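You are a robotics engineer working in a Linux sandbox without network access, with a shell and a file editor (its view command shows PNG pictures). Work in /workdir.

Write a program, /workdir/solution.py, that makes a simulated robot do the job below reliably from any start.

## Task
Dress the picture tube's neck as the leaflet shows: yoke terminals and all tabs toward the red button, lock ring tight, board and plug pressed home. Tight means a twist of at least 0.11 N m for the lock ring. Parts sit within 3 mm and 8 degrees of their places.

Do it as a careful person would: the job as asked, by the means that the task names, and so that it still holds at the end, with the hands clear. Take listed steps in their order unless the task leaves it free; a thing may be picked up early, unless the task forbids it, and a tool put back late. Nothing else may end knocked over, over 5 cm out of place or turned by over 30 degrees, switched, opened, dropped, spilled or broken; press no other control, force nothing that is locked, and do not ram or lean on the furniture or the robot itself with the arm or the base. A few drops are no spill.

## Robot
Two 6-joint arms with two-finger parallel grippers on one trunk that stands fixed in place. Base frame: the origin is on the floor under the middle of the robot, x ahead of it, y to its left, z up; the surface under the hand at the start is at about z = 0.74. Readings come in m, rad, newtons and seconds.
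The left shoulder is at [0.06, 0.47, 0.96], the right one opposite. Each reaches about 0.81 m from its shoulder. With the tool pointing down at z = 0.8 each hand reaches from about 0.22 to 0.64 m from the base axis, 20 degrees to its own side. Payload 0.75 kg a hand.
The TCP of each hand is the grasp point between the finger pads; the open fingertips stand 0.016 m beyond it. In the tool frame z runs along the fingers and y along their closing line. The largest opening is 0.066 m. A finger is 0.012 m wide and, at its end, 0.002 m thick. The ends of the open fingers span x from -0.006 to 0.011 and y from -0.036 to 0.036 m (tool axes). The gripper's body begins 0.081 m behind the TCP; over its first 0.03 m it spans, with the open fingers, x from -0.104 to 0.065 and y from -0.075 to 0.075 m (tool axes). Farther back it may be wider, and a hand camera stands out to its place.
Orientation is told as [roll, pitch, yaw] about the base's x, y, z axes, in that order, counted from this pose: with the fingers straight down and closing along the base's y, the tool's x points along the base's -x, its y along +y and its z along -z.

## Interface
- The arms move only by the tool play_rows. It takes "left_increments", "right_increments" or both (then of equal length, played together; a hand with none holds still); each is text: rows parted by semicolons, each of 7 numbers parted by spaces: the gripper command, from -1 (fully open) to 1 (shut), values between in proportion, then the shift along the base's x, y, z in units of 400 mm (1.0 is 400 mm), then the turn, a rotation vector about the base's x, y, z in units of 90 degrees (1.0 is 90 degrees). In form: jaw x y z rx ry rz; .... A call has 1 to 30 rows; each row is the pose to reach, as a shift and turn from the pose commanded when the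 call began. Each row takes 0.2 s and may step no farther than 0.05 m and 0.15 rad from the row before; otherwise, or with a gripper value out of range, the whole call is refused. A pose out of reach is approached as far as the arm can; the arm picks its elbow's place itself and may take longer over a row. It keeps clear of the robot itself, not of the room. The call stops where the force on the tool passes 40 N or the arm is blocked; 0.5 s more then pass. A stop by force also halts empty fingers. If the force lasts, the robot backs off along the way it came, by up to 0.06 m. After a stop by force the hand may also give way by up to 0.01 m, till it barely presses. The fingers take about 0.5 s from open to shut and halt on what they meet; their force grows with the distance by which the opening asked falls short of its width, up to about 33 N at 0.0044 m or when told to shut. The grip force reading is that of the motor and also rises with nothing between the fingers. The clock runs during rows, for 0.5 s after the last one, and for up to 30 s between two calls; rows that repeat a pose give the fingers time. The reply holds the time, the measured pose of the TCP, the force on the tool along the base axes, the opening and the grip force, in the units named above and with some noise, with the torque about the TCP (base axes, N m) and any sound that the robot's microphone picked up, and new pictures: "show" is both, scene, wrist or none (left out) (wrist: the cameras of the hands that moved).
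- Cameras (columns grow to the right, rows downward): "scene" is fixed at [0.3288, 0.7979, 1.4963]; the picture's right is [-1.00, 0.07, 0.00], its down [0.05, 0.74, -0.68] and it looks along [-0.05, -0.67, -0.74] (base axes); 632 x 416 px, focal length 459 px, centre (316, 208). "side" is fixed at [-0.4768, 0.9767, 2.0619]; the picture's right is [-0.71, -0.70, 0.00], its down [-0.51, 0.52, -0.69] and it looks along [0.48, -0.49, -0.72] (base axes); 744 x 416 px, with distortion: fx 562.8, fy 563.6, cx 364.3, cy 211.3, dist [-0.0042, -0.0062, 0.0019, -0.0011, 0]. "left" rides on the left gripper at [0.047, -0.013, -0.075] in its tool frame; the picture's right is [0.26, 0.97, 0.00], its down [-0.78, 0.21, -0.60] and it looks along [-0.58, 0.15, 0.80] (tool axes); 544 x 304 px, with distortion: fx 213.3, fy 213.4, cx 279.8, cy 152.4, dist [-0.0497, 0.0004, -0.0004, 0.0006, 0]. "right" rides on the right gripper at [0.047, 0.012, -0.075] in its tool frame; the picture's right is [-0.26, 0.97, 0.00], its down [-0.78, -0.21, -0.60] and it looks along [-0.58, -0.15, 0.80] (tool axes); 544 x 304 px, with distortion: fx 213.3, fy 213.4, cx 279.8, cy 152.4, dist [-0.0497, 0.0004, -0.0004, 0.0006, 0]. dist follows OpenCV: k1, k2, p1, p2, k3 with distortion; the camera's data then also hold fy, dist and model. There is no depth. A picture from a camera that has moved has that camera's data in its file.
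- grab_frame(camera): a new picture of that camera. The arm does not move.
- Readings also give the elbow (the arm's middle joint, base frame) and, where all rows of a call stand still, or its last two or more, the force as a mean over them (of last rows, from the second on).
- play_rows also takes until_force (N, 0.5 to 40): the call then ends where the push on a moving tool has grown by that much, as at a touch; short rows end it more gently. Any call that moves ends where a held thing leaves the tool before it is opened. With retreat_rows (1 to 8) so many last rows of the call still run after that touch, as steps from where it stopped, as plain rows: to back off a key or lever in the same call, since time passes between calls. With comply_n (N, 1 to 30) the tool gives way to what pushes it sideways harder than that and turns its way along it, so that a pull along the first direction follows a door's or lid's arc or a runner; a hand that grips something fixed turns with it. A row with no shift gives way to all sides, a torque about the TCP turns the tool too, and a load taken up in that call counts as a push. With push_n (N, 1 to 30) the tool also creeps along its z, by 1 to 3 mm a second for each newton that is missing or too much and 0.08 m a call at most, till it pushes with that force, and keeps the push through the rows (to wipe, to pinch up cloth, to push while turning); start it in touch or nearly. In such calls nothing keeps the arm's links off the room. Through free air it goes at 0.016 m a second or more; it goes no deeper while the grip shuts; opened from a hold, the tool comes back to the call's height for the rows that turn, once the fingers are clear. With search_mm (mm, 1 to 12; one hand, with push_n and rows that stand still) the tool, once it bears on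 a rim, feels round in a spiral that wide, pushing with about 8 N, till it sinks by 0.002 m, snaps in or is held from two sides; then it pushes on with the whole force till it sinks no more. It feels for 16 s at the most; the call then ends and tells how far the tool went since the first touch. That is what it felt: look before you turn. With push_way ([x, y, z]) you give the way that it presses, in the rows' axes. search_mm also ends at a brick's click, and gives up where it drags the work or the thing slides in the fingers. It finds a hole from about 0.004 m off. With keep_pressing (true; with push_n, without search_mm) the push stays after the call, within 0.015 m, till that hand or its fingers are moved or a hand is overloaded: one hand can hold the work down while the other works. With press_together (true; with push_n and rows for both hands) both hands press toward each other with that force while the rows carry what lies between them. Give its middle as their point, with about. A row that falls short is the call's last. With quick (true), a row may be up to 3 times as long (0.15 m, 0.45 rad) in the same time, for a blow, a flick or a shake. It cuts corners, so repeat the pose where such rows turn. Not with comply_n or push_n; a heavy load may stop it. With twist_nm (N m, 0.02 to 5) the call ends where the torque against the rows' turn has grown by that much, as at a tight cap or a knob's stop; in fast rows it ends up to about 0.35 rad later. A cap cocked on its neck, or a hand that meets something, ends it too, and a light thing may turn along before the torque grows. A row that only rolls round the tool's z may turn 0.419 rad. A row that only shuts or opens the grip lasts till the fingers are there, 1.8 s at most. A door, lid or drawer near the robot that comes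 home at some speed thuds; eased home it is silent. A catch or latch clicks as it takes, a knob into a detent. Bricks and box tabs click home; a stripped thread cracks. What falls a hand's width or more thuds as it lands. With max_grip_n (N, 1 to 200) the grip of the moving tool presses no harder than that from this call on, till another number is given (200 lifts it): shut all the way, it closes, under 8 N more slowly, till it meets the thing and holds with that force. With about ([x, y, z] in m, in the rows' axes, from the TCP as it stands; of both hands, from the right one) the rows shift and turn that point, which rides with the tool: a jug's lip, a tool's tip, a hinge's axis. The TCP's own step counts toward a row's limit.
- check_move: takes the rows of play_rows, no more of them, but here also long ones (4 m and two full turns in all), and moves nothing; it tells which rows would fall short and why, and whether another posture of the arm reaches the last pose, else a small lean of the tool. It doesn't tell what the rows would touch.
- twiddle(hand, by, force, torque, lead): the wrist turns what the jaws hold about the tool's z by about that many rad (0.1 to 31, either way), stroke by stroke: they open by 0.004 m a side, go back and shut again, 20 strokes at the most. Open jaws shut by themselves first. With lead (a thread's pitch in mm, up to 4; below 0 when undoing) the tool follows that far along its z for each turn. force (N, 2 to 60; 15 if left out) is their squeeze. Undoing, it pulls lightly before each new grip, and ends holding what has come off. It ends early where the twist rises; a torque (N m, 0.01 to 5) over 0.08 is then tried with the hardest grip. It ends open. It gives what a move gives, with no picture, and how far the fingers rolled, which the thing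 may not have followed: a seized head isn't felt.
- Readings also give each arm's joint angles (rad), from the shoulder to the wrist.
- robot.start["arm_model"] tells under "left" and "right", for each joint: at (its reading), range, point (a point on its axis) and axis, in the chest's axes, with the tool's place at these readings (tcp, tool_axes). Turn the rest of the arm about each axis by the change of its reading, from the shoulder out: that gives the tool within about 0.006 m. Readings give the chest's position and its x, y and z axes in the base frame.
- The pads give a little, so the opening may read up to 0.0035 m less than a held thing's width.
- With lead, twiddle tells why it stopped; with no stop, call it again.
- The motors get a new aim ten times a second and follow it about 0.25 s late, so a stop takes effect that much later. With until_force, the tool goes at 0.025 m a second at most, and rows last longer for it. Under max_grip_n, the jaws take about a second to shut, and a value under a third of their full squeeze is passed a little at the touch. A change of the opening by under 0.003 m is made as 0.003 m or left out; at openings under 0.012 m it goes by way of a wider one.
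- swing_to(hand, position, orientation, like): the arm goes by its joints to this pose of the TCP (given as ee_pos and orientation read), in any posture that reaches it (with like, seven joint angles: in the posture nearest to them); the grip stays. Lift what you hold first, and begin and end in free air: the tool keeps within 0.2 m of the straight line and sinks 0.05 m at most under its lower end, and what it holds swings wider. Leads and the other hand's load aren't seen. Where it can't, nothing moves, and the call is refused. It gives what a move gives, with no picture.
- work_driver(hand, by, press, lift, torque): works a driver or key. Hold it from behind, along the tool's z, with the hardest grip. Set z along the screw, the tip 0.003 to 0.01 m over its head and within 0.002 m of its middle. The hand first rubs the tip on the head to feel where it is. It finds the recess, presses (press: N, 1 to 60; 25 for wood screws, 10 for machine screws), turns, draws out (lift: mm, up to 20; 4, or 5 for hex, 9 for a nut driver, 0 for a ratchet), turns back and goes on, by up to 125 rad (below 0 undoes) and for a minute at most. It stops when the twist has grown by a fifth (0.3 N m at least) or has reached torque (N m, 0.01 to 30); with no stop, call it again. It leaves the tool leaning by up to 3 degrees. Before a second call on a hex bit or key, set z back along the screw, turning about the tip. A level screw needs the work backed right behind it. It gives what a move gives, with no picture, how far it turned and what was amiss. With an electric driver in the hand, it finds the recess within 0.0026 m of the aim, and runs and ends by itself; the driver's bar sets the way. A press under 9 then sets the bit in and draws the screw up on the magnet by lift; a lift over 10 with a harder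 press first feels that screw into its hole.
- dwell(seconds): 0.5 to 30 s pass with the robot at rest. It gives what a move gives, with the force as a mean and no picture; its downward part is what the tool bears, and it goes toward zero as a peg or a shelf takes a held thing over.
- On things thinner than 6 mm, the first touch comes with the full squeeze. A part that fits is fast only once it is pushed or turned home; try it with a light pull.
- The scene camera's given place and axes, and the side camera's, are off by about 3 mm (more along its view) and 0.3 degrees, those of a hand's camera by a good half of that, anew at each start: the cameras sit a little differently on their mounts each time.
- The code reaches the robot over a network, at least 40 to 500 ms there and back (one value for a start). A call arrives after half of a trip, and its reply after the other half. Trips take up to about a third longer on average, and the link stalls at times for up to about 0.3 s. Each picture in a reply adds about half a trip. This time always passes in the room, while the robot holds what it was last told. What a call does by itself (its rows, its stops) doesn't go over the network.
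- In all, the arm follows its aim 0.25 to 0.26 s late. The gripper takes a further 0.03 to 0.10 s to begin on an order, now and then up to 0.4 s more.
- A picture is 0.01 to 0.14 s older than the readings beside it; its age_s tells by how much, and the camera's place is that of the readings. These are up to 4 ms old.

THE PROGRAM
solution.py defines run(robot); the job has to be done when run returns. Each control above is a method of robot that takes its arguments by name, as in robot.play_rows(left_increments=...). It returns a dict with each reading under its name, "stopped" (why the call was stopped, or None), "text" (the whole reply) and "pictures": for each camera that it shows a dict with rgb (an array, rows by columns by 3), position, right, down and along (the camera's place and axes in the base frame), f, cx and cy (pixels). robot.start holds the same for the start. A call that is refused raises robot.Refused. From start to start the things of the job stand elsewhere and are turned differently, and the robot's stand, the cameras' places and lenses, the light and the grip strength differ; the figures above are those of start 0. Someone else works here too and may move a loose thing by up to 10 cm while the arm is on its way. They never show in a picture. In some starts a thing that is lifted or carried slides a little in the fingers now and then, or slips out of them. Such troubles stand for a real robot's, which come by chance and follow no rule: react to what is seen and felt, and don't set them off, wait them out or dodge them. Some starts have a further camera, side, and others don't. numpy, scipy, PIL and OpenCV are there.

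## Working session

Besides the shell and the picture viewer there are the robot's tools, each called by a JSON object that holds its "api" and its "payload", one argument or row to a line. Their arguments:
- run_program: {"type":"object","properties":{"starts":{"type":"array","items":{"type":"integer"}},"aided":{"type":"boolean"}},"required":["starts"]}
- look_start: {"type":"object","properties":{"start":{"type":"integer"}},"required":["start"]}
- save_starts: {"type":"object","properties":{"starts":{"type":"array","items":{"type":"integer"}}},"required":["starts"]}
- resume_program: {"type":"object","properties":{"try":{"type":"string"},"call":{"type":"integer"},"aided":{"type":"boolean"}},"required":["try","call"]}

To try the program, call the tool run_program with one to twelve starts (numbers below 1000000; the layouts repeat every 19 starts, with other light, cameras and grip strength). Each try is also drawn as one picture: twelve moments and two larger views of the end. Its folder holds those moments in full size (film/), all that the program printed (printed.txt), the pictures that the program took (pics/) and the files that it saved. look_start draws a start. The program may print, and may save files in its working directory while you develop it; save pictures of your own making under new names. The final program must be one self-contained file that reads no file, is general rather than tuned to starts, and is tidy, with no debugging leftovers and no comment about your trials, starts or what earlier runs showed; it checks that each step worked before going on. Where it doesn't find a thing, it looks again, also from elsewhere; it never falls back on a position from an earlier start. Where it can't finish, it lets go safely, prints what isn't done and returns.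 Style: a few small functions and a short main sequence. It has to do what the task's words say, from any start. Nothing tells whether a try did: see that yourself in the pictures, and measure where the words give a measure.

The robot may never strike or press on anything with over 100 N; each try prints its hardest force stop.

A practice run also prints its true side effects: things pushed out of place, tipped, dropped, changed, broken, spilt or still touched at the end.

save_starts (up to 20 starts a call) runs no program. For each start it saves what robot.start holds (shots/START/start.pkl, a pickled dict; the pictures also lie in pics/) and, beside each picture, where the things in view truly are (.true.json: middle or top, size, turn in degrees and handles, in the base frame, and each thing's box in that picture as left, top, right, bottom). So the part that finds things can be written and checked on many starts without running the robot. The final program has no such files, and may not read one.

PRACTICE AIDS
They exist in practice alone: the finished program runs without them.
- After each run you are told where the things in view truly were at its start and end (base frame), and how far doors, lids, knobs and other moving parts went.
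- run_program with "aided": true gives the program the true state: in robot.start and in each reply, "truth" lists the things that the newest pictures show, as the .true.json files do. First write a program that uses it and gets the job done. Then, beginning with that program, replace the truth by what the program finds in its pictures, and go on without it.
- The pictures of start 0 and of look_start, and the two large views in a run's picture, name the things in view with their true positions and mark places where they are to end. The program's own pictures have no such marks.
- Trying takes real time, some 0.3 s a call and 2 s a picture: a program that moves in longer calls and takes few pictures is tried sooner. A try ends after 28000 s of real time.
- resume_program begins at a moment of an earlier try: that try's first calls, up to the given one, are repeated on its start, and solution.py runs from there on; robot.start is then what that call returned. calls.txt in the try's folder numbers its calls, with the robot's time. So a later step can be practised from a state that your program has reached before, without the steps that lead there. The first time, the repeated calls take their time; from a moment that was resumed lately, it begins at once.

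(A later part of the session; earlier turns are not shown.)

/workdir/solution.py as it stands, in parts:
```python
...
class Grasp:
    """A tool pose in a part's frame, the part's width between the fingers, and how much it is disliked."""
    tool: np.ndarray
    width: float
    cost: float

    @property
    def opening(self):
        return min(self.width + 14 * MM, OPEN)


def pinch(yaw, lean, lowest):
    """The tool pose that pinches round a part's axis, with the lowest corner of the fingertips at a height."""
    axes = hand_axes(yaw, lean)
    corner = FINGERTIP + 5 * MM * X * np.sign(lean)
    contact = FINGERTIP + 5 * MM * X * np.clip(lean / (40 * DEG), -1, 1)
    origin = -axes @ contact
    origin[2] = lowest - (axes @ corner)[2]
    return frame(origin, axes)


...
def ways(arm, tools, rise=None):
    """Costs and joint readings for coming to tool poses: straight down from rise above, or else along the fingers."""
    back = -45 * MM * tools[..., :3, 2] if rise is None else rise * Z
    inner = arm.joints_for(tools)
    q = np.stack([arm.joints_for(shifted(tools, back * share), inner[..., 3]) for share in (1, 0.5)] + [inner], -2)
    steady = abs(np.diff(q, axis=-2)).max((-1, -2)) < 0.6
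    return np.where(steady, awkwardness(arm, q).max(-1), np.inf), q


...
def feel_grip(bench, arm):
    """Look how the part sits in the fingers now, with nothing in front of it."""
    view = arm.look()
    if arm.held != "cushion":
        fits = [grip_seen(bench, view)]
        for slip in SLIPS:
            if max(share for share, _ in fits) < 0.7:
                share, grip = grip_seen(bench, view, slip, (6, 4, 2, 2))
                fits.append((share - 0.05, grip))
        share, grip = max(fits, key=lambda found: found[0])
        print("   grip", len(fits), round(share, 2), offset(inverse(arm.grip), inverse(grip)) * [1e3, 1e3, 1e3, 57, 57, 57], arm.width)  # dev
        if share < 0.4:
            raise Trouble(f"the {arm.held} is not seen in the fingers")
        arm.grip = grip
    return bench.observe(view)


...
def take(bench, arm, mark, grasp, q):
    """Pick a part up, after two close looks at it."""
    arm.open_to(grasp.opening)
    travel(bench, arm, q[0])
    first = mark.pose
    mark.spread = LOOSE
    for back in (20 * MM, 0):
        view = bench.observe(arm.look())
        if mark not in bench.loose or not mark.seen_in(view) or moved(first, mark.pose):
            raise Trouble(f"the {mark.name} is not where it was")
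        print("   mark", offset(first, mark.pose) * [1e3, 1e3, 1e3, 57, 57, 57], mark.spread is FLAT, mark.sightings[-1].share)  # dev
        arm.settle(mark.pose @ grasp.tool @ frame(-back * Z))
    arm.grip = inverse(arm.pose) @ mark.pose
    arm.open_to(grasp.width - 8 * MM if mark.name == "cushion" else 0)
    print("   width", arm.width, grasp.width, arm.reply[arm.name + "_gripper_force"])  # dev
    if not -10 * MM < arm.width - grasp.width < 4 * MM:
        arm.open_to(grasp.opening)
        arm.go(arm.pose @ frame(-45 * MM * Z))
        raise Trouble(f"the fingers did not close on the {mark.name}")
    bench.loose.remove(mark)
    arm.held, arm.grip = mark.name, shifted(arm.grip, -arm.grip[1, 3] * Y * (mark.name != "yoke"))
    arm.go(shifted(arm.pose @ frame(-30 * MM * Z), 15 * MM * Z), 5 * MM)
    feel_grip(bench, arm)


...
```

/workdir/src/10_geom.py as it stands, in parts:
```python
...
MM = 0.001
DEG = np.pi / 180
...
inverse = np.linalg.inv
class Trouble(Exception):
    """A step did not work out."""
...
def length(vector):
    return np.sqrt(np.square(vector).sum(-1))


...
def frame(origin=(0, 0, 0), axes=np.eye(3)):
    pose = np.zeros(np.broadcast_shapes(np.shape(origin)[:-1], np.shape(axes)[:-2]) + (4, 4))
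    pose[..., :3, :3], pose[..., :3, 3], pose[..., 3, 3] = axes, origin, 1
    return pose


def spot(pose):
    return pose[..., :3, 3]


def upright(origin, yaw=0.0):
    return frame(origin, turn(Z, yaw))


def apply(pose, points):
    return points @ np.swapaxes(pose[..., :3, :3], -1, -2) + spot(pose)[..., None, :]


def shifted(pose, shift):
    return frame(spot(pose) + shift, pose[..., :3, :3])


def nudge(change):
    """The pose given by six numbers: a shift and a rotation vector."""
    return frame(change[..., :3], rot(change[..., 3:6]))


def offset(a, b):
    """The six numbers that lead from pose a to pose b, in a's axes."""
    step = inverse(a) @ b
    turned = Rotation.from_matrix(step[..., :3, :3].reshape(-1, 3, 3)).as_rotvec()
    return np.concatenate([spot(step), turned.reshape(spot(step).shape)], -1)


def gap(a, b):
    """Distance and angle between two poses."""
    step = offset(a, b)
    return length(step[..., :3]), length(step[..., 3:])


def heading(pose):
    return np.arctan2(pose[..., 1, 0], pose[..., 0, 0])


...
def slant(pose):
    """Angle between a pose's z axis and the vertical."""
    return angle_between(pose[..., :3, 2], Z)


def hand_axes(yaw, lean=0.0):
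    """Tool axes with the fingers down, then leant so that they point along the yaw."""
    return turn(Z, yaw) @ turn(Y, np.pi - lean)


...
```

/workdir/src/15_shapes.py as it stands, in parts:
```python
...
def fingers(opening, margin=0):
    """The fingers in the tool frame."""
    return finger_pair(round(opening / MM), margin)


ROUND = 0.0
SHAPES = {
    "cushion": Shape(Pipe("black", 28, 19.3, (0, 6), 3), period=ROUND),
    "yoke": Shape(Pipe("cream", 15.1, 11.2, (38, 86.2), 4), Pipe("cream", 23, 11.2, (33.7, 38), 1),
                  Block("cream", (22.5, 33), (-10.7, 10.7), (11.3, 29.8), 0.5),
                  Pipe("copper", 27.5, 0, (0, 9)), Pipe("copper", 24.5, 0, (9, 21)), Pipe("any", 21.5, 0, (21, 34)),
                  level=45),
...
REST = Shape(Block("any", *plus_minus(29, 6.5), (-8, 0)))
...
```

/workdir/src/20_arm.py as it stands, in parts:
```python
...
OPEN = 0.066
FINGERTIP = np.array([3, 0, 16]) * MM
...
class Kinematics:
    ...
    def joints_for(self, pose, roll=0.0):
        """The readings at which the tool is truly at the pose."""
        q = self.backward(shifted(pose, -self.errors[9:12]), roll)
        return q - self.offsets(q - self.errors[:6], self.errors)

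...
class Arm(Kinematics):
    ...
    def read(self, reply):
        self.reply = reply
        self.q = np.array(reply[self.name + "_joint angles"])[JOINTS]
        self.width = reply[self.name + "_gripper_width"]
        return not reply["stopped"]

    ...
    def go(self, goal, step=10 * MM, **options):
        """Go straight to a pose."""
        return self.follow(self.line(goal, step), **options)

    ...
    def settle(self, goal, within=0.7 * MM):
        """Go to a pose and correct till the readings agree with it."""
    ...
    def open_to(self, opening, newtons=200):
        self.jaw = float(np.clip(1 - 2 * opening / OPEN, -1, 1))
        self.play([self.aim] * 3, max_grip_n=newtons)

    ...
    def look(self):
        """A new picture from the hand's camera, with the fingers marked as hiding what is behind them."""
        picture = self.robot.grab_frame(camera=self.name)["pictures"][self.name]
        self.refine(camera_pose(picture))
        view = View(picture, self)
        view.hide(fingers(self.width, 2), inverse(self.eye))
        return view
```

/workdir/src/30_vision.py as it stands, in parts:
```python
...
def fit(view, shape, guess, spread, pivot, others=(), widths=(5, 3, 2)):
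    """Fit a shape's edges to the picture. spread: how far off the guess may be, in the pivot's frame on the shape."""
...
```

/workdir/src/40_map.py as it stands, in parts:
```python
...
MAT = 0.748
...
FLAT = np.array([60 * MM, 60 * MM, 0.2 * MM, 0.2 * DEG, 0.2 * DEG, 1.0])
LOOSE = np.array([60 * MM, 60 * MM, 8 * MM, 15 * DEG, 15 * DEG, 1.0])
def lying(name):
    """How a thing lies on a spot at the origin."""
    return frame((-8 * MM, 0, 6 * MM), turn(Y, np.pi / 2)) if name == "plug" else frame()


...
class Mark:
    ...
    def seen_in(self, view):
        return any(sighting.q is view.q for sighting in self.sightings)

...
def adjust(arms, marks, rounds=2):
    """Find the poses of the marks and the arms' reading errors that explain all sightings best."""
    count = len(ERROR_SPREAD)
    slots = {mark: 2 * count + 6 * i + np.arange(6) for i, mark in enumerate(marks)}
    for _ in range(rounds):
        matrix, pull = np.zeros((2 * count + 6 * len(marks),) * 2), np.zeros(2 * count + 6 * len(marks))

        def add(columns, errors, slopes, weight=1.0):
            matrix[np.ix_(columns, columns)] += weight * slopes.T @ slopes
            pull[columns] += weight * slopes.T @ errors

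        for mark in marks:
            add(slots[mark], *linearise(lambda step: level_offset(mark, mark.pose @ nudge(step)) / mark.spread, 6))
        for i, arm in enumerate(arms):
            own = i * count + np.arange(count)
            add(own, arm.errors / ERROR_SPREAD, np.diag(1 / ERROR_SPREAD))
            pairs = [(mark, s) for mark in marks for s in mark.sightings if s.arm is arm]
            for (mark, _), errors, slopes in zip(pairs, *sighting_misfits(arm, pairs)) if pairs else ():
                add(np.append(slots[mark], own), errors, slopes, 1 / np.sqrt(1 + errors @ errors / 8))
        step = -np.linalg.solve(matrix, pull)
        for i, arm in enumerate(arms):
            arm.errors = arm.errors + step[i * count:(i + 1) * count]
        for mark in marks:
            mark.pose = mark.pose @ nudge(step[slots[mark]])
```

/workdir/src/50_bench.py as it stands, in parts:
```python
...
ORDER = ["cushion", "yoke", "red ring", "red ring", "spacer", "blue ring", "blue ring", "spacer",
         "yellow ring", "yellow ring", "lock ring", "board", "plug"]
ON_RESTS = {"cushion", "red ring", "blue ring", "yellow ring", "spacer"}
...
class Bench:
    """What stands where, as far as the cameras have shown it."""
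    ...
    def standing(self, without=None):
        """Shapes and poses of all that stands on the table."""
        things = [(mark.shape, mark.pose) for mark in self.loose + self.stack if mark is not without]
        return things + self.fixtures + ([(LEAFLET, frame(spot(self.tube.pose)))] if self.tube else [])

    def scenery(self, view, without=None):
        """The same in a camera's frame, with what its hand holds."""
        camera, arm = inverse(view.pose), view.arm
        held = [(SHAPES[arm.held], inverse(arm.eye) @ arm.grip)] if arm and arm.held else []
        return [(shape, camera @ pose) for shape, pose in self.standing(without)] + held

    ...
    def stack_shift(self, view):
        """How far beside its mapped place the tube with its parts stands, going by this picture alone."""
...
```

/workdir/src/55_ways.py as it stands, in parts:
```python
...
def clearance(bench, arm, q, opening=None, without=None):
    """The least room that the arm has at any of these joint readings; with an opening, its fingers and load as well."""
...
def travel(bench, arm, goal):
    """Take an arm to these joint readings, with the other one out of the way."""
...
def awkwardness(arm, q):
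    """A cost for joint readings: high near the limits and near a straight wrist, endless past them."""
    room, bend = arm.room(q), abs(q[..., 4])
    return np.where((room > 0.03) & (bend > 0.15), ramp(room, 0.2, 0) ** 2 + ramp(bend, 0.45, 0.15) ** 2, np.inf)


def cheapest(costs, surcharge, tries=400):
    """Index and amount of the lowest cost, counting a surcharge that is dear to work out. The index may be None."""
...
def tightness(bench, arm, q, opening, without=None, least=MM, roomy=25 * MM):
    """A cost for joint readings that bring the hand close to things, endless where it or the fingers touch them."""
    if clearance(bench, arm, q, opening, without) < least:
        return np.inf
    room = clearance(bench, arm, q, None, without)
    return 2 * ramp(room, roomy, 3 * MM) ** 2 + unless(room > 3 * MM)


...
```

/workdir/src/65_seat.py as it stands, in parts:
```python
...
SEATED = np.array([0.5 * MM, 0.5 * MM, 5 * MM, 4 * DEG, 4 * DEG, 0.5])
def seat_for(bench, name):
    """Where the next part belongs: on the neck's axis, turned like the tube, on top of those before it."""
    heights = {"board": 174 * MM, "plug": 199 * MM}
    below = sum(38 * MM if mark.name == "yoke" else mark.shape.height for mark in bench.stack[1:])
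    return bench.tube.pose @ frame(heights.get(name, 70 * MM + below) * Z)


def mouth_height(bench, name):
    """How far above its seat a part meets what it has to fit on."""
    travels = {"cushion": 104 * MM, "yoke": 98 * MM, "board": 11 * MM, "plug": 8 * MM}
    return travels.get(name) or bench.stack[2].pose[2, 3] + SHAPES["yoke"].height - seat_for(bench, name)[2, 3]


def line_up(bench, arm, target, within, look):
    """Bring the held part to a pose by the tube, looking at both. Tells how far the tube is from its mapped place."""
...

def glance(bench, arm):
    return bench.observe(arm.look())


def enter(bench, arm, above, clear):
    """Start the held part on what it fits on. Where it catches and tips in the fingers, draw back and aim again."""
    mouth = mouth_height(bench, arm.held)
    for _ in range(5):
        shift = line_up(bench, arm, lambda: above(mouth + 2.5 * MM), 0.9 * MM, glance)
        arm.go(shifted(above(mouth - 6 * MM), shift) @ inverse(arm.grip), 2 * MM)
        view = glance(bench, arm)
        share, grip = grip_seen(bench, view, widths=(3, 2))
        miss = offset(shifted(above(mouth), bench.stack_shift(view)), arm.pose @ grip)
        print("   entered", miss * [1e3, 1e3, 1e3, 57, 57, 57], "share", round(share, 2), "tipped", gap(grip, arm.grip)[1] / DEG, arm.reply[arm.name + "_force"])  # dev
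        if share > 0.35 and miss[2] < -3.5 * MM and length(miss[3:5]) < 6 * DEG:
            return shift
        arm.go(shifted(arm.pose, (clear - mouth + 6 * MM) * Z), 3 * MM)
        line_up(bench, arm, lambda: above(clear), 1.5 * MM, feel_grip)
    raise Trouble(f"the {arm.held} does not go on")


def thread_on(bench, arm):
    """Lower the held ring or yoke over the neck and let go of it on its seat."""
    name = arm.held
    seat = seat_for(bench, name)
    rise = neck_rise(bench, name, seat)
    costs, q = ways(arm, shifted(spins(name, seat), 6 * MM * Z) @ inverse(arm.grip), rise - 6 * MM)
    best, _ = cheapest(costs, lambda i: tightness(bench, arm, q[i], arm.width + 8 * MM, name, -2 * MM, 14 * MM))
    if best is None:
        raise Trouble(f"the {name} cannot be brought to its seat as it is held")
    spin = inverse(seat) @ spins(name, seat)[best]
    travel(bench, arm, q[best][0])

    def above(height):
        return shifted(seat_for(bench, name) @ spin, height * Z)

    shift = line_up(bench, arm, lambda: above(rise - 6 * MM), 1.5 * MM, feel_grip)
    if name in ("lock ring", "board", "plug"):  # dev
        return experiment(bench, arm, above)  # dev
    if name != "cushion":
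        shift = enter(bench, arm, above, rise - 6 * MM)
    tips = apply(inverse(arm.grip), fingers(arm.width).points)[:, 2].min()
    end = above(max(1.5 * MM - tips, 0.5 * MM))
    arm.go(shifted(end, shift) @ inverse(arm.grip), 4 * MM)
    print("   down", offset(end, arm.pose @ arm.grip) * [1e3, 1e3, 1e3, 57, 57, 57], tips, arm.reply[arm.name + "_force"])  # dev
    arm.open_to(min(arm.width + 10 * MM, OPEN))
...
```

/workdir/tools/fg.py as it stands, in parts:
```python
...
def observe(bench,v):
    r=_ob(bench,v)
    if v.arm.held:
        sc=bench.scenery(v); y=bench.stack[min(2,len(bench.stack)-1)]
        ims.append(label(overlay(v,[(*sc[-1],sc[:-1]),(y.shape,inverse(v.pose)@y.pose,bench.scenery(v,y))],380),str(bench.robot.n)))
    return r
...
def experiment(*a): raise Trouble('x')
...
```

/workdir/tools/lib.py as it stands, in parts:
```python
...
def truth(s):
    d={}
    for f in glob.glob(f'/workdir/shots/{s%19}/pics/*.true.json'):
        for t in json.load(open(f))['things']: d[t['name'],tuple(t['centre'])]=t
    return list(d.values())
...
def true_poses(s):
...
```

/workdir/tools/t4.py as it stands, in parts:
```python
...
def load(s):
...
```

View /workdir/v/a.png

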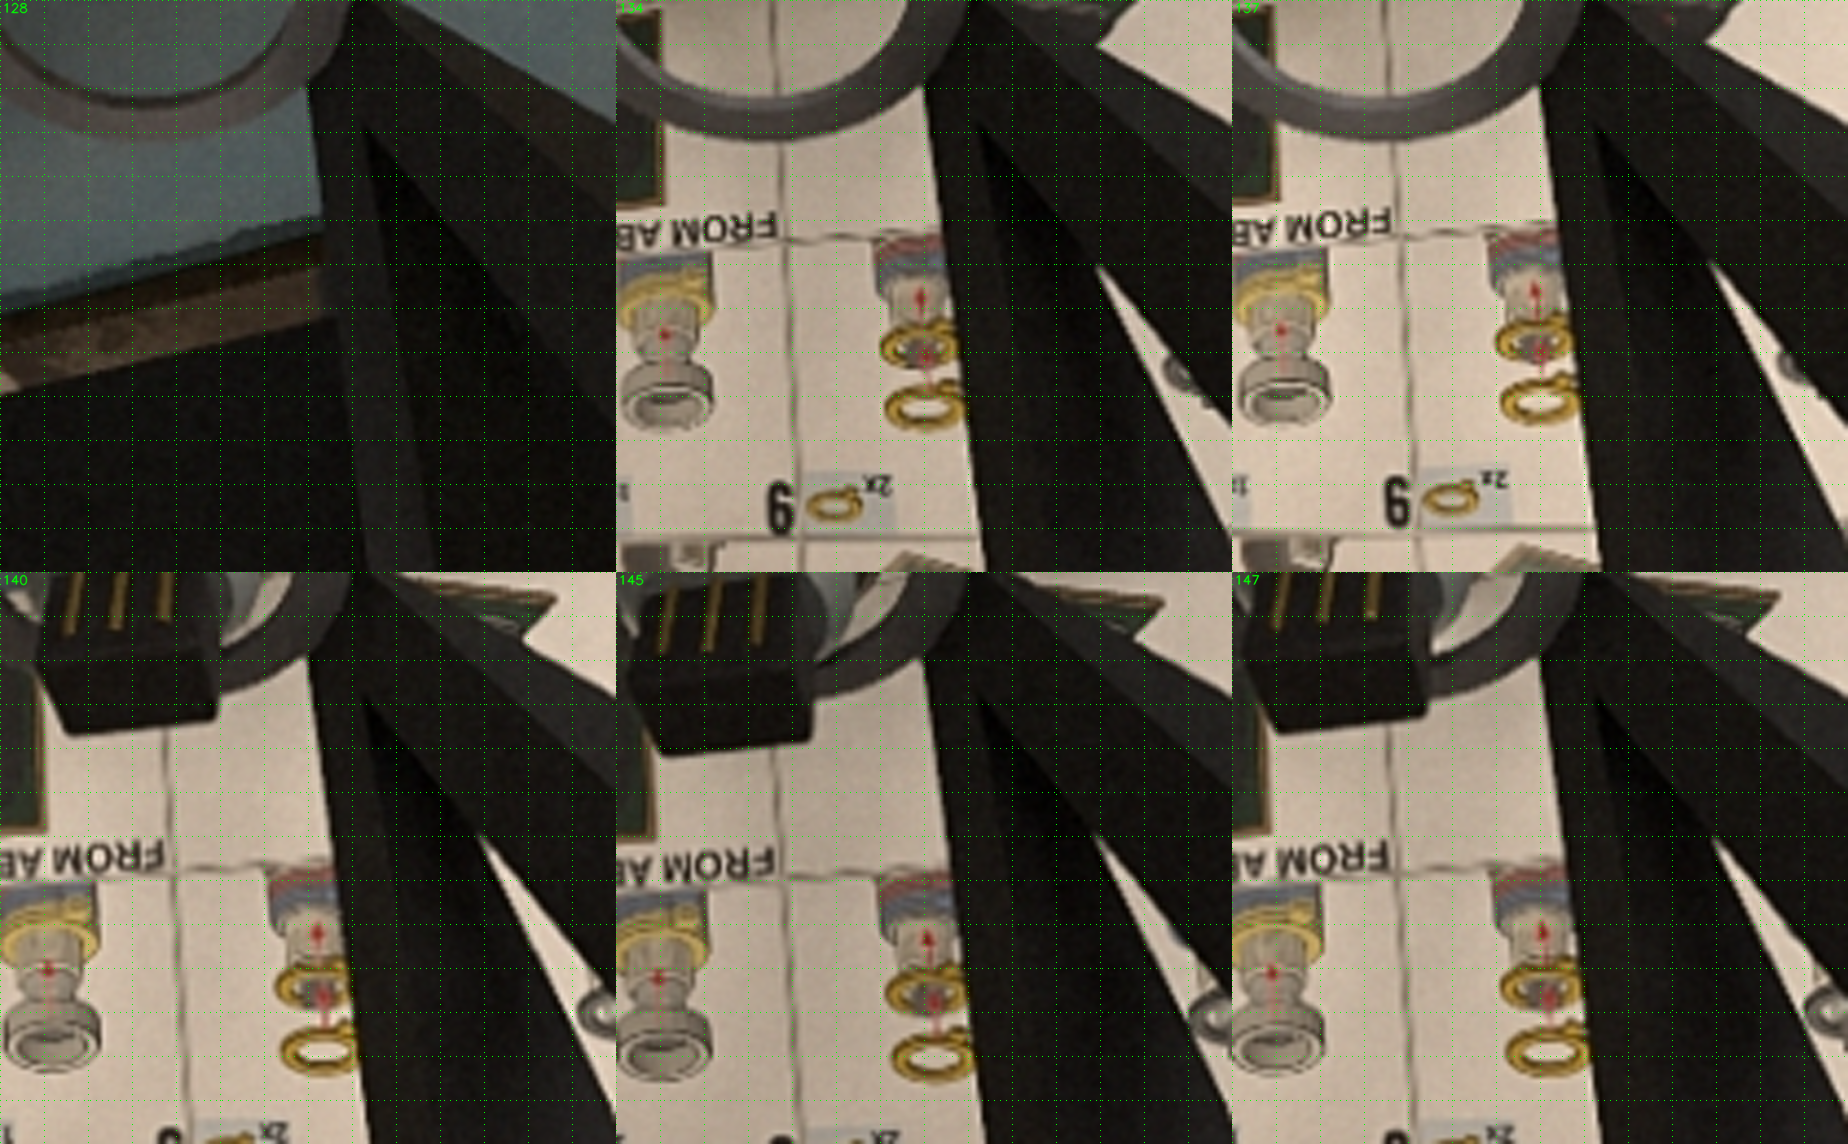

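```bash
cd /workdir
cat > src/60_hold.py <<'E'


# ---------------------------------------------------------------- choosing how to hold things

@dataclass
class Grasp:
    """A tool pose in a part's frame, the part's width between the fingers, and how much it is disliked."""
    tool: np.ndarray
    width: float
    cost: float

    @property
    def opening(self):
        return min(self.width + 14 * MM, OPEN)


@dataclass
class Plan:
    """How to take a part: q holds the joint readings on the way in."""
    cost: float
    mark: Mark = None
    arm: Arm = None
    grasp: Grasp = None
    q: np.ndarray = None


LEANS = np.arange(-48, 49, 8) * DEG
YAWS = np.arange(0, 360, 15) * DEG


def pinch(yaw, lean, lowest):
    """The tool pose that pinches round a part's axis, with the lowest corner of the fingertips at a height."""
    axes = hand_axes(yaw, lean)
    corner = FINGERTIP + 5 * MM * X * np.sign(lean)
    contact = FINGERTIP + 5 * MM * X * np.clip(lean / (40 * DEG), -1, 1)
    origin = -axes @ contact
    origin[2] = lowest - (axes @ corner)[2]
    return frame(origin, axes)


@functools.cache
def grasps(name, on_rest):
    """All the ways to hold a part. Thin rings hold best at a multiple of 30 degrees from their x axis."""
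    def cost(lean):
        return (lean / (45 * DEG) - 0.2) ** 2

    if name == "plug":
        return [Grasp(frame(8 * MM * Z, hand_axes(yaw, lean)) @ frame(-FINGERTIP + depth * Z), 20 * MM, 0.2 - 40 * depth)
                for yaw in (0, np.pi) for lean in np.arange(-120, 121, 7.5) * DEG for depth in (2 * MM, 4.5 * MM)]
    if name == "board":
        return [Grasp(pinch(yaw * DEG, lean, 16 * MM), width * MM, cost(lean))
                for yaw, width in ((0, 20), (90, 12), (180, 20), (270, 12)) for lean in LEANS]
    if name == "yoke":
        return [Grasp(frame(74 * MM * Z, hand_axes(yaw, lean)) @ frame(-FINGERTIP + 8 * MM * Z), 30 * MM, cost(lean))
                for yaw in YAWS for lean in LEANS]
    shape = SHAPES[name]
    lowest = -5 * MM if on_rest else 3 * MM if name == "lock ring" else -0.5 * MM
    return [Grasp(pinch(yaw, lean, lowest), 2 * shape.solids[0].radius - MM, cost(lean))
            for yaw in YAWS[::2 if shape.height < 5 * MM else 1] for lean in LEANS
            if shape.period == ROUND or abs(np.sin(yaw)) < 0.88]


def grasps_at(name, pose):
    return grasps(name, name in ON_RESTS and pose[2, 3] > MAT + 4 * MM)


def ways(arm, tools, rise=None):
    """Costs and joint readings for coming to tool poses: straight down from rise above, or else along the fingers."""
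    back = -45 * MM * tools[..., :3, 2] if rise is None else rise * Z
    inner = arm.joints_for(tools)
    q = np.stack([arm.joints_for(shifted(tools, back * share), inner[..., 3]) for share in (1, 0.5)] + [inner], -2)
    steady = abs(np.diff(q, axis=-2)).max((-1, -2)) < 0.6
    return np.where(steady, awkwardness(arm, q).max(-1), np.inf), q


@dataclass
class Berths:
    """Poses where a part may be set down from rise above, each with a cost."""
    poses: np.ndarray
    costs: np.ndarray
    rise: float

    def choose(self, bench, arm, grasp, without, known=None):
        """Cost, pose and joint readings of the best berth for a part held in a certain way."""
        def surcharge(index):
            key = (q[index][-1] / 0.01).round().tobytes()
            if key not in known:
                known[key] = tightness(bench, arm, q[index], grasp.width + 8 * MM, without, -MM, 14 * MM)
            return known[key]

        known = {} if known is None else known
        tools = self.poses @ grasp.tool
        lift = max(-apply(grasp.tool, fingers(grasp.width).points)[:, 2].min(), 0) + 1.5 * MM
        costs, q = ways(arm, shifted(tools, lift * Z), self.rise - lift)
        best, cost = cheapest(costs + self.costs, surcharge, 12)
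        return (cost, None, None) if best is None else (cost, self.poses[best], q[best])


def best_grasp(bench, mark, pose, berths, onward):
    """The cheapest plan to take a part lying at a pose and bring it to a berth. onward remembers the second half."""
    def surcharge(index):
        arm, grasp = bench.arms[index[0]], options[index[1]]
        if (key := (arm.name, id(grasp))) not in onward:
            onward[key] = berths.choose(bench, arm, grasp, mark, onward.setdefault(arm.name, {}))[0]
        if onward[key] == np.inf or clearance(bench, arm, q[index][-1], grasp.width, mark) < 2 * MM:
            return np.inf
        return onward[key] + tightness(bench, arm, q[index], grasp.opening, mark)

    options = grasps_at(mark.name, pose)
    tools = pose @ np.array([grasp.tool for grasp in options])
    costs, q = map(np.array, zip(*(ways(arm, tools) for arm in bench.arms)))
    best, cost = cheapest(costs + [grasp.cost for grasp in options], surcharge)
    return Plan(cost, mark, bench.arms[best[0]], options[best[1]], q[best]) if best else Plan(cost)


def free_places(bench, mark):
    """Some poses in which a part could lie out of the way: on an empty rest, or else on the job board."""
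    def room(place):
        return min(shape.distance(pose, place[None])[0] for shape, pose in bench.standing(mark)
                   if length(spot(pose) - place) > 3 * MM or shape is not REST)

    tube = spot(bench.tube.pose)
    if mark.name in ON_RESTS:
        places = [spot(pose) for shape, pose in bench.fixtures if shape is REST and room(spot(pose)) > 35 * MM]
    else:
        grid = [tube + (x, y, 0) for x in np.arange(-0.15, 0.1, 0.03) for y in np.arange(-0.33, 0.34, 0.03)]
        places = [place for place in grid if room(place) > 50 * MM]
    spread = []
    for place in sorted(places, key=lambda place: abs(place[1])):
        spread += [place] * all(length(place - other) > 65 * MM for other in spread)
    yaws = heading(bench.tube.pose) + np.arange(0, 2 * np.pi - 1e-6 if SHAPES[mark.name].period else 1e-6, 30 * DEG)
    return np.array([upright(place, yaw) @ lying(mark.name) for place in spread[:5] for yaw in yaws]).reshape(-1, 4, 4)


def way_stations(bench, mark, seats):
    """Berths where a part can be laid down to take a better hold of it, each with the cost of going on from there."""
    poses, onward = free_places(bench, mark), {}
    return Berths(poses, np.array([best_grasp(bench, mark, pose, seats, onward).cost for pose in poses]), 40 * MM)


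# ---------------------------------------------------------------- taking hold of things

SLIP = np.array([1.5 * MM, 0.5 * MM, 1.5 * MM, 1.2 * DEG, 6 * DEG, 3 * DEG])
SLIPS = [np.array([x * MM, 0, z * MM, 0, tip * DEG, 0])
         for x, z in ((0, 0), (5, 0), (-5, 0), (0, 5), (0, -5)) for tip in (0, -14, 14)]


def grip_seen(bench, view, spread, widths, slip=np.zeros(6)):
    """How well the held part is seen near where it would be after a slip, and its pose in the tool frame."""
    arm = view.arm
    pads = frame(FINGERTIP - 4 * MM * Z)
    guess = inverse(arm.eye) @ pads @ nudge(slip) @ inverse(pads) @ arm.grip
    sighting = fit(view, SHAPES[arm.held], guess, spread, inverse(arm.grip) @ pads, bench.scenery(view)[:-1], widths)
    return (sighting.share, arm.eye @ sighting.pose) if sighting else (0.0, arm.grip)


def feel_grip(bench, arm, fresh=False):
    """Look how the part sits in the fingers, with nothing in front of it. What is known stands unless it has slid."""
    view = arm.look()
    if arm.held != "cushion":
        fits = [(grip_seen(bench, view, SLIP / 30, (2,))[0] + 0.15 * (not fresh), arm.grip)]
        for slip in SLIPS:
            if max(share for share, _ in fits) < 0.7 or len(fits) == 1:
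                fits.append(grip_seen(bench, view, SLIP, (5, 3, 2, 2), slip))
        share, grip = max(fits[fresh:], key=lambda found: found[0])
        print("   grip", np.array([f[0] for f in fits]), offset(inverse(arm.grip), inverse(grip)) * [1e3, 1e3, 1e3, 57, 57, 57], arm.width)  # dev
        if share < 0.45:
            raise Trouble(f"the {arm.held} is not seen in the fingers")
        arm.grip = grip
    return bench.observe(view)


def glance(bench, arm):
    return bench.observe(arm.look())


def moved(a, b):
    distance, angle = gap(a, b)
    return distance > 8 * MM or angle > 15 * DEG


def take(bench, plan):
    """Pick a part up, after two close looks at it."""
    arm, mark, grasp, planned = plan.arm, plan.mark, plan.grasp, plan.mark.pose
    print(mark.name, arm.name, "cost %.2f lean %.0f" % (plan.cost, 180 - slant(grasp.tool) / DEG), grasp.tool[2, 0] < 0, plan.q[-1], "cpu %.0f" % time.process_time(), arm.reply["clock"])  # dev
    arm.open_to(grasp.opening)
    travel(bench, arm, plan.q[0])
    mark.spread = LOOSE
    for back in (20 * MM, 0):
        view = glance(bench, arm)
        if mark not in bench.loose or not mark.seen_in(view) or moved(planned, mark.pose):
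            raise Trouble(f"the {mark.name} is not where it was")
        print("   mark", offset(planned, mark.pose) * [1e3, 1e3, 1e3, 57, 57, 57], mark.spread is FLAT, round(mark.sightings[-1].share, 2))  # dev
        arm.settle(mark.pose @ grasp.tool @ frame(-back * Z))
    arm.grip = inverse(arm.pose) @ mark.pose
    arm.open_to(grasp.width - 7 * MM if mark.name == "cushion" else 0)
    print("   width", arm.width, grasp.width, arm.reply[arm.name + "_gripper_force"], offset(mark.pose @ grasp.tool, arm.pose) * [1e3, 1e3, 1e3, 57, 57, 57])  # dev
    if not -10 * MM < arm.width - grasp.width < 4 * MM:
        arm.open_to(grasp.opening)
        arm.go(arm.pose @ frame(-45 * MM * Z))
        raise Trouble(f"the fingers did not close on the {mark.name}")
    bench.loose.remove(mark)
    arm.held, arm.grip = mark.name, shifted(arm.grip, -arm.grip[1, 3] * Y * (mark.name not in ("yoke", "plug", "board")))
    arm.go(shifted(arm.pose @ frame(-30 * MM * Z), 15 * MM * Z), 5 * MM)
    feel_grip(bench, arm, True)


def carry_to(bench, arm, berths):
    """Bring the held part over the berth that suits its grip best, and tell which that is."""
    _, pose, q = berths.choose(bench, arm, Grasp(inverse(arm.grip), arm.width, 0), arm.held)
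    if pose is None:
        raise Trouble(f"the {arm.held} cannot be set down as it is held")
    travel(bench, arm, q[0])
    return pose


def overhang(arm):
    """How far the fingertips stand out below the held part."""
    return -apply(inverse(arm.grip), fingers(arm.width).points)[:, 2].min()


def let_go(arm):
    arm.open_to(min(arm.width + 10 * MM, OPEN))
    arm.held = None


def put_down(bench, arm, berths):
    """Lay the held part down on the table or on a rest."""
    name, pose = arm.held, carry_to(bench, arm, berths)
    feel_grip(bench, arm)
    goal = shifted(pose, 0.7 * MM * Z) @ inverse(arm.grip)
    goal[2, 3] += max(MAT + MM - apply(goal, fingers(arm.width).points)[:, 2].min(), 0)
    arm.settle(shifted(goal, 5 * MM * Z), MM)
    arm.go(goal, 2 * MM)
    let_go(arm)
    bench.add(bench.loose, name, pose, LOOSE)
    arm.go(arm.pose @ frame(-45 * MM * Z))
    glance(bench, arm)
E
python3 - <<'E'
p='/workdir/src/65_seat.py'; s=open(p).read()
a=s.index('def glance'); b=s.index('def enter'); s=s[:a]+s[b:]
a=s.index('def mouth_height')
s=s[:a]+'''def seats_for(bench, name):
    """The seat and the poses that are as good, given the part's symmetry; they are reached from above the whole stack."""
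    seat, shape = seat_for(bench, name), SHAPES[name]
    top = max(mark.pose[2, 3] + mark.shape.height for mark in bench.stack)
    yaws = np.arange(0, 2 * np.pi - 1e-6, shape.period or 15 * DEG)
    return Berths(seat @ upright(0 * Z, yaws), 0 * yaws, top + 12 * MM - seat[2, 3] - shape.points[:, 2].min())


'''+s[a:]
a=s.index('def enter')
s=s[:a]+'''def enter(bench, arm, above, clear):
    """Start the held part on what it fits on. Where it catches, draw back and aim again."""
    mouth, first = mouth_height(bench, arm.held), arm.grip
    for _ in range(4):
        shift = line_up(bench, arm, lambda: above(mouth + 2.5 * MM), 0.9 * MM, glance)
        arm.go(shifted(above(mouth - 7 * MM), shift) @ inverse(arm.grip), 2 * MM)
        view = glance(bench, arm)
        share, grip = grip_seen(bench, view, SLIP * [0.3, 0.3, 0.3, 0.5, 1, 1], (3, 2))
        miss = offset(shifted(above(mouth), bench.stack_shift(view)), arm.pose @ grip)
        print("   entered", miss * [1e3, 1e3, 1e3, 57, 57, 57], "share", round(share, 2), "tipped %.1f" % (gap(grip, arm.grip)[1] / DEG), arm.reply[arm.name + "_force"])  # dev
        if share > 0.35 and miss[2] < -4 * MM and length(miss[3:5]) < 6 * DEG:
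            return shift
        arm.go(shifted(arm.pose, (clear - mouth + 7 * MM) * Z), 3 * MM)
        feel_grip(bench, arm)
        if gap(first, arm.grip)[1] > 6 * DEG:
            break
    raise Trouble(f"the {arm.held} does not go on")


def thread_on(bench, arm):
    """Lower the held ring or yoke over the neck and let go of it on its seat."""
    name = arm.held
    seats = seats_for(bench, name)
    seat = carry_to(bench, arm, seats)
    spin, clear = inverse(seats.poses[0]) @ seat, seats.rise - 6 * MM

    def above(height):
        return shifted(seat_for(bench, name) @ spin, height * Z)

    shift = line_up(bench, arm, lambda: above(clear), 1.5 * MM, feel_grip)
    if name in ("lock ring", "board", "plug"):  # dev
        return experiment(bench, arm, above)  # dev
    if name != "cushion":
        shift = enter(bench, arm, above, clear)
    end = above(max(1.5 * MM + overhang(arm), 0.5 * MM))
    arm.go(shifted(end, shift) @ inverse(arm.grip), 4 * MM)
    print("   down", offset(end, arm.pose @ arm.grip) * [1e3, 1e3, 1e3, 57, 57, 57], "%.1f" % (overhang(arm) * 1e3), arm.reply[arm.name + "_force"])  # dev
    let_go(arm)
    seat = above(0)
    mark = bench.add(bench.stack, name, seat, SEATED)
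    for lift in (15 * MM, clear - 12 * MM):
        arm.go(shifted(arm.pose, lift * Z))
        glance(bench, arm)
    print("   seated", offset(seat, mark.pose) * [1e3, 1e3, 1e3, 57, 57, 57], np.array([s.share for s in mark.sightings]))  # dev


def fetch(bench, name):
    """Take a part of this kind in a way that lets it be fitted, laying it down in between where need be."""
    for _ in range(3):
        seats, onward = seats_for(bench, name), {}
        marks = [mark for mark in bench.loose if mark.name == name]
        plan = min((best_grasp(bench, mark, mark.pose, seats, onward) for mark in marks), key=lambda plan: plan.cost)
        stations = None
        for mark in marks if plan.cost > 2 else ():
            berths = way_stations(bench, mark, seats)
            ferry = best_grasp(bench, mark, mark.pose, berths, {})
            print("   direct", plan.cost, "ferry", ferry.cost, len(berths.poses), time.process_time())  # dev
            if ferry.cost + 1 < plan.cost:
                plan, stations = ferry, berths
        if not plan.arm:
            break
        take(bench, plan)
        if not stations:
            return plan.arm
        put_down(bench, plan.arm, stations)
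    raise Trouble(f"no way is found to bring the {name} to the neck")


def fit_part(bench, name):
    thread_on(bench, fetch(bench, name))
'''
open(p,'w').write(s)
p='/workdir/src/40_map.py'; s=open(p).read()
s=s.replace("mark.pose = mark.pose @ nudge(step[slots[mark]])","mark.pose = mark.pose @ nudge(step[slots[mark]] * [1, 1, 1, 1, 1, mark.shape.period != ROUND])")
open(p,'w').write(s)
E
cat > tools/p2.py <<'E'
"""plans for every layout, from true poses"""
from lib import *
import lib; lib.VERBOSE=False
def ideal(s):
    class Stub: pass
    r=Stub(); r.start=pickle.load(open(f'/workdir/shots/{s}/start.pkl','rb')); b=Bench(r); b.rough=False
    for n,P in true_poses(s): b.add(b.stack if n=='tube' else b.loose,n,P,FLAT)
    t=[x for x in truth(s) if 'plug' in x['name']][0]
    b.add(b.loose,'plug',upright([*t['centre'][:2],MAT],(t['yaw']-90)*DEG)@lying('plug'),FLAT)
    b.fixtures+=[(REST,upright(spot(m.pose),np.pi)) for m in b.loose if m.name in ON_RESTS]
    return b
if __name__=='__main__':
  for s in map(int,sys.argv[1:]):
    b=ideal(s); print('start',s,spot(b.tube.pose))
    for name in ORDER:
        t=time.time(); seats=seats_for(b,name); marks=[m for m in b.loose if m.name==name]; on={}
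        plan=min((best_grasp(b,m,m.pose,seats,on) for m in marks),key=lambda p:p.cost); txt=f'  {name:12s} direct {plan.cost:.2f}'
        if plan.arm: txt+=f' {plan.arm.name} lean {180-slant(plan.grasp.tool)/DEG:.0f}'
        if plan.cost>2:
            for m in marks:
                B=way_stations(b,m,seats); f=best_grasp(b,m,m.pose,B,{}); txt+=f' | ferry {f.cost:.2f} ({np.isfinite(B.costs).sum()}/{len(B.costs)})'
                if f.cost+1<plan.cost: plan=f
        print(txt,'%.1fs'%(time.time()-t)); b.loose.remove(plan.mark or marks[0]); b.add(b.stack,name,seat_for(b,name),SEATED)
E
cd tools; (python3 p2.py 0 1 2 3 > /tmp/a.txt 2>&1 & python3 p2.py 4 7 11 12 > /tmp/b.txt 2>&1; wait); cat /tmp/a.txt /tmp/b.txt
```

```text
start 0 [0.42 0.15 0.75]
  cushion      direct 0.78 left lean 40 1.5s
  yoke         direct 0.00 left lean 8 0.0s
  red ring     direct 0.00 left lean 8 0.2s
  red ring     direct inf | ferry inf (12/12) 0.7s
  spacer       direct 0.00 left lean 8 0.1s
  blue ring    direct 0.00 left lean 8 0.1s
  blue ring    direct 0.05 left lean 16 0.0s
  spacer       direct 0.00 left lean 8 0.0s
  yellow ring  direct 0.30 left lean 32 0.1s
  yellow ring  direct inf | ferry 0.05 (58/60) 2.4s
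  lock ring    direct 0.06 left lean 16 0.4s
  board        direct 1.19 left lean 40 0.1s
  plug         direct inf | ferry inf (36/48) 1.5s
start 1 [0.42 0.1  0.75]
  cushion      direct 0.95 left lean 40 1.5s
  yoke         direct 0.00 left lean 8 0.0s
  red ring     direct 0.00 left lean 8 0.2s
  red ring     direct 0.99 right lean 40 0.1s
  spacer       direct 0.00 left lean 8 0.1s
  blue ring    direct 0.00 left lean 8 0.1s
  blue ring    direct 0.57 left lean 32 0.1s
  spacer       direct 0.02 left lean 8 0.1s
  yellow ring  direct 1.09 right lean 40 0.2s
  yellow ring  direct 1.15 right lean 40 0.1s
  lock ring    direct 0.16 left lean 24 0.1s
  board        direct 1.32 left lean 40 0.1s
  plug         direct 0.25 right lean 83 0.2s
start 2 [0.38 0.1  0.75]
  cushion      direct 0.51 left lean 40 1.0s
  yoke         direct 0.00 left lean 8 0.0s
  red ring     direct 0.00 left lean 8 0.1s
  red ring     direct 0.71 right lean 40 0.1s
  spacer       direct 0.00 left lean 8 0.2s
  blue ring    direct 0.00 left lean 8 0.5s
  blue ring    direct inf | ferry 0.26 (54/60) 4.5s
  spacer       direct 0.01 left lean 8 0.1s
  yellow ring  direct 0.55 right lean 32 0.1s
  yellow ring  direct 0.66 right lean 40 0.1s
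  lock ring    direct 0.16 left lean 24 0.5s
  board        direct 0.32 right lean 32 0.0s
  plug         direct 0.02 right lean 75 0.1s
start 3 [0.38 0.   0.75]
  cushion      direct 1.31 left lean 40 1.7s
  yoke         direct 0.02 left lean 16 0.1s
  red ring     direct 0.01 right lean 8 0.1s
  red ring     direct 0.01 left lean 8 0.1s
  spacer       direct 0.00 left lean 8 0.1s
  blue ring    direct 0.11 right lean 8 0.7s
  blue ring    direct 0.27 left lean 8 0.4s
  spacer       direct 0.00 right lean 8 0.0s
  yellow ring  direct 0.01 right lean 8 0.0s
  yellow ring  direct 0.01 right lean 8 0.0s
  lock ring    direct 0.05 right lean 8 0.2s
  board        direct 0.01 right lean 8 0.1s
  plug         direct 0.02 right lean 90 0.0s
start 4 [0.38 0.2  0.75]
  cushion      direct 0.66 left lean 40 1.4s
  yoke         direct 0.00 left lean 8 0.0s
  red ring     direct 0.00 left lean 8 0.1s
  red ring     direct 0.48 left lean 32 0.1s
  spacer       direct 0.00 left lean 8 0.1s
  blue ring    direct 0.00 left lean 8 0.2s
  blue ring    direct 0.07 left lean 0 0.1s
  spacer       direct 0.00 left lean 8 0.0s
  yellow ring  direct 0.00 left lean 8 0.5s
  yellow ring  direct 1.93 left lean 16 0.4s
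  lock ring    direct 0.00 left lean 8 0.0s
  board        direct 0.00 left lean 8 0.0s
  plug         direct inf | ferry 0.09 (38/48) 2.5s
start 7 [0.38 0.15 0.75]
  cushion      direct 0.51 left lean 40 1.2s
  yoke         direct 0.00 left lean 8 0.0s
  red ring     direct 0.00 left lean 8 0.2s
  red ring     direct 1.87 right lean 48 0.1s
  spacer       direct 0.00 left lean 8 0.1s
  blue ring    direct 0.00 left lean 8 0.2s
  blue ring    direct 0.29 left lean 8 0.2s
  spacer       direct 0.00 left lean 8 0.0s
  yellow ring  direct 0.11 left lean 24 0.2s
  yellow ring  direct 1.65 right lean 48 0.1s
  lock ring    direct 0.00 left lean 8 0.0s
  board        direct 0.00 left lean 8 0.0s
  plug         direct inf | ferry inf (36/48) 1.7s
start 11 [0.33 0.05 0.75]
  cushion      direct 1.47 left lean 40 1.6s
  yoke         direct 0.00 left lean 8 0.0s
  red ring     direct 0.06 left lean 16 0.2s
  red ring     direct 0.23 right lean 8 0.1s
  spacer       direct 0.00 left lean 8 0.2s
  blue ring    direct 0.07 left lean 16 0.6s
  blue ring    direct inf | ferry 0.09 (55/60) 5.6s
  spacer       direct 0.06 right lean 16 0.1s
  yellow ring  direct 0.11 right lean 24 0.2s
  yellow ring  direct 0.14 right lean 16 0.1s
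  lock ring    direct 0.02 right lean 16 0.4s
  board        direct 0.02 right lean 16 0.1s
  plug         direct 0.02 right lean 53 0.1s
start 12 [ 0.38 -0.1   0.75]
  cushion      direct 0.83 left lean 40 1.8s
  yoke         direct 0.26 right lean 32 0.1s
  red ring     direct 0.00 right lean 8 0.1s
  red ring     direct 0.27 left lean 32 0.1s
  spacer       direct 0.00 right lean 8 0.1s
  blue ring    direct 0.00 right lean 8 0.2s
  blue ring    direct inf | ferry 0.27 (24/36) 3.2s
  spacer       direct 0.26 left lean 32 0.1s
  yellow ring  direct 0.00 right lean 8 0.0s
  yellow ring  direct 0.00 right lean 8 0.0s
  lock ring    direct 0.00 right lean 8 0.0s
  board        direct 0.00 right lean 8 0.0s
  plug         direct 0.32 right lean 98 0.4s
```

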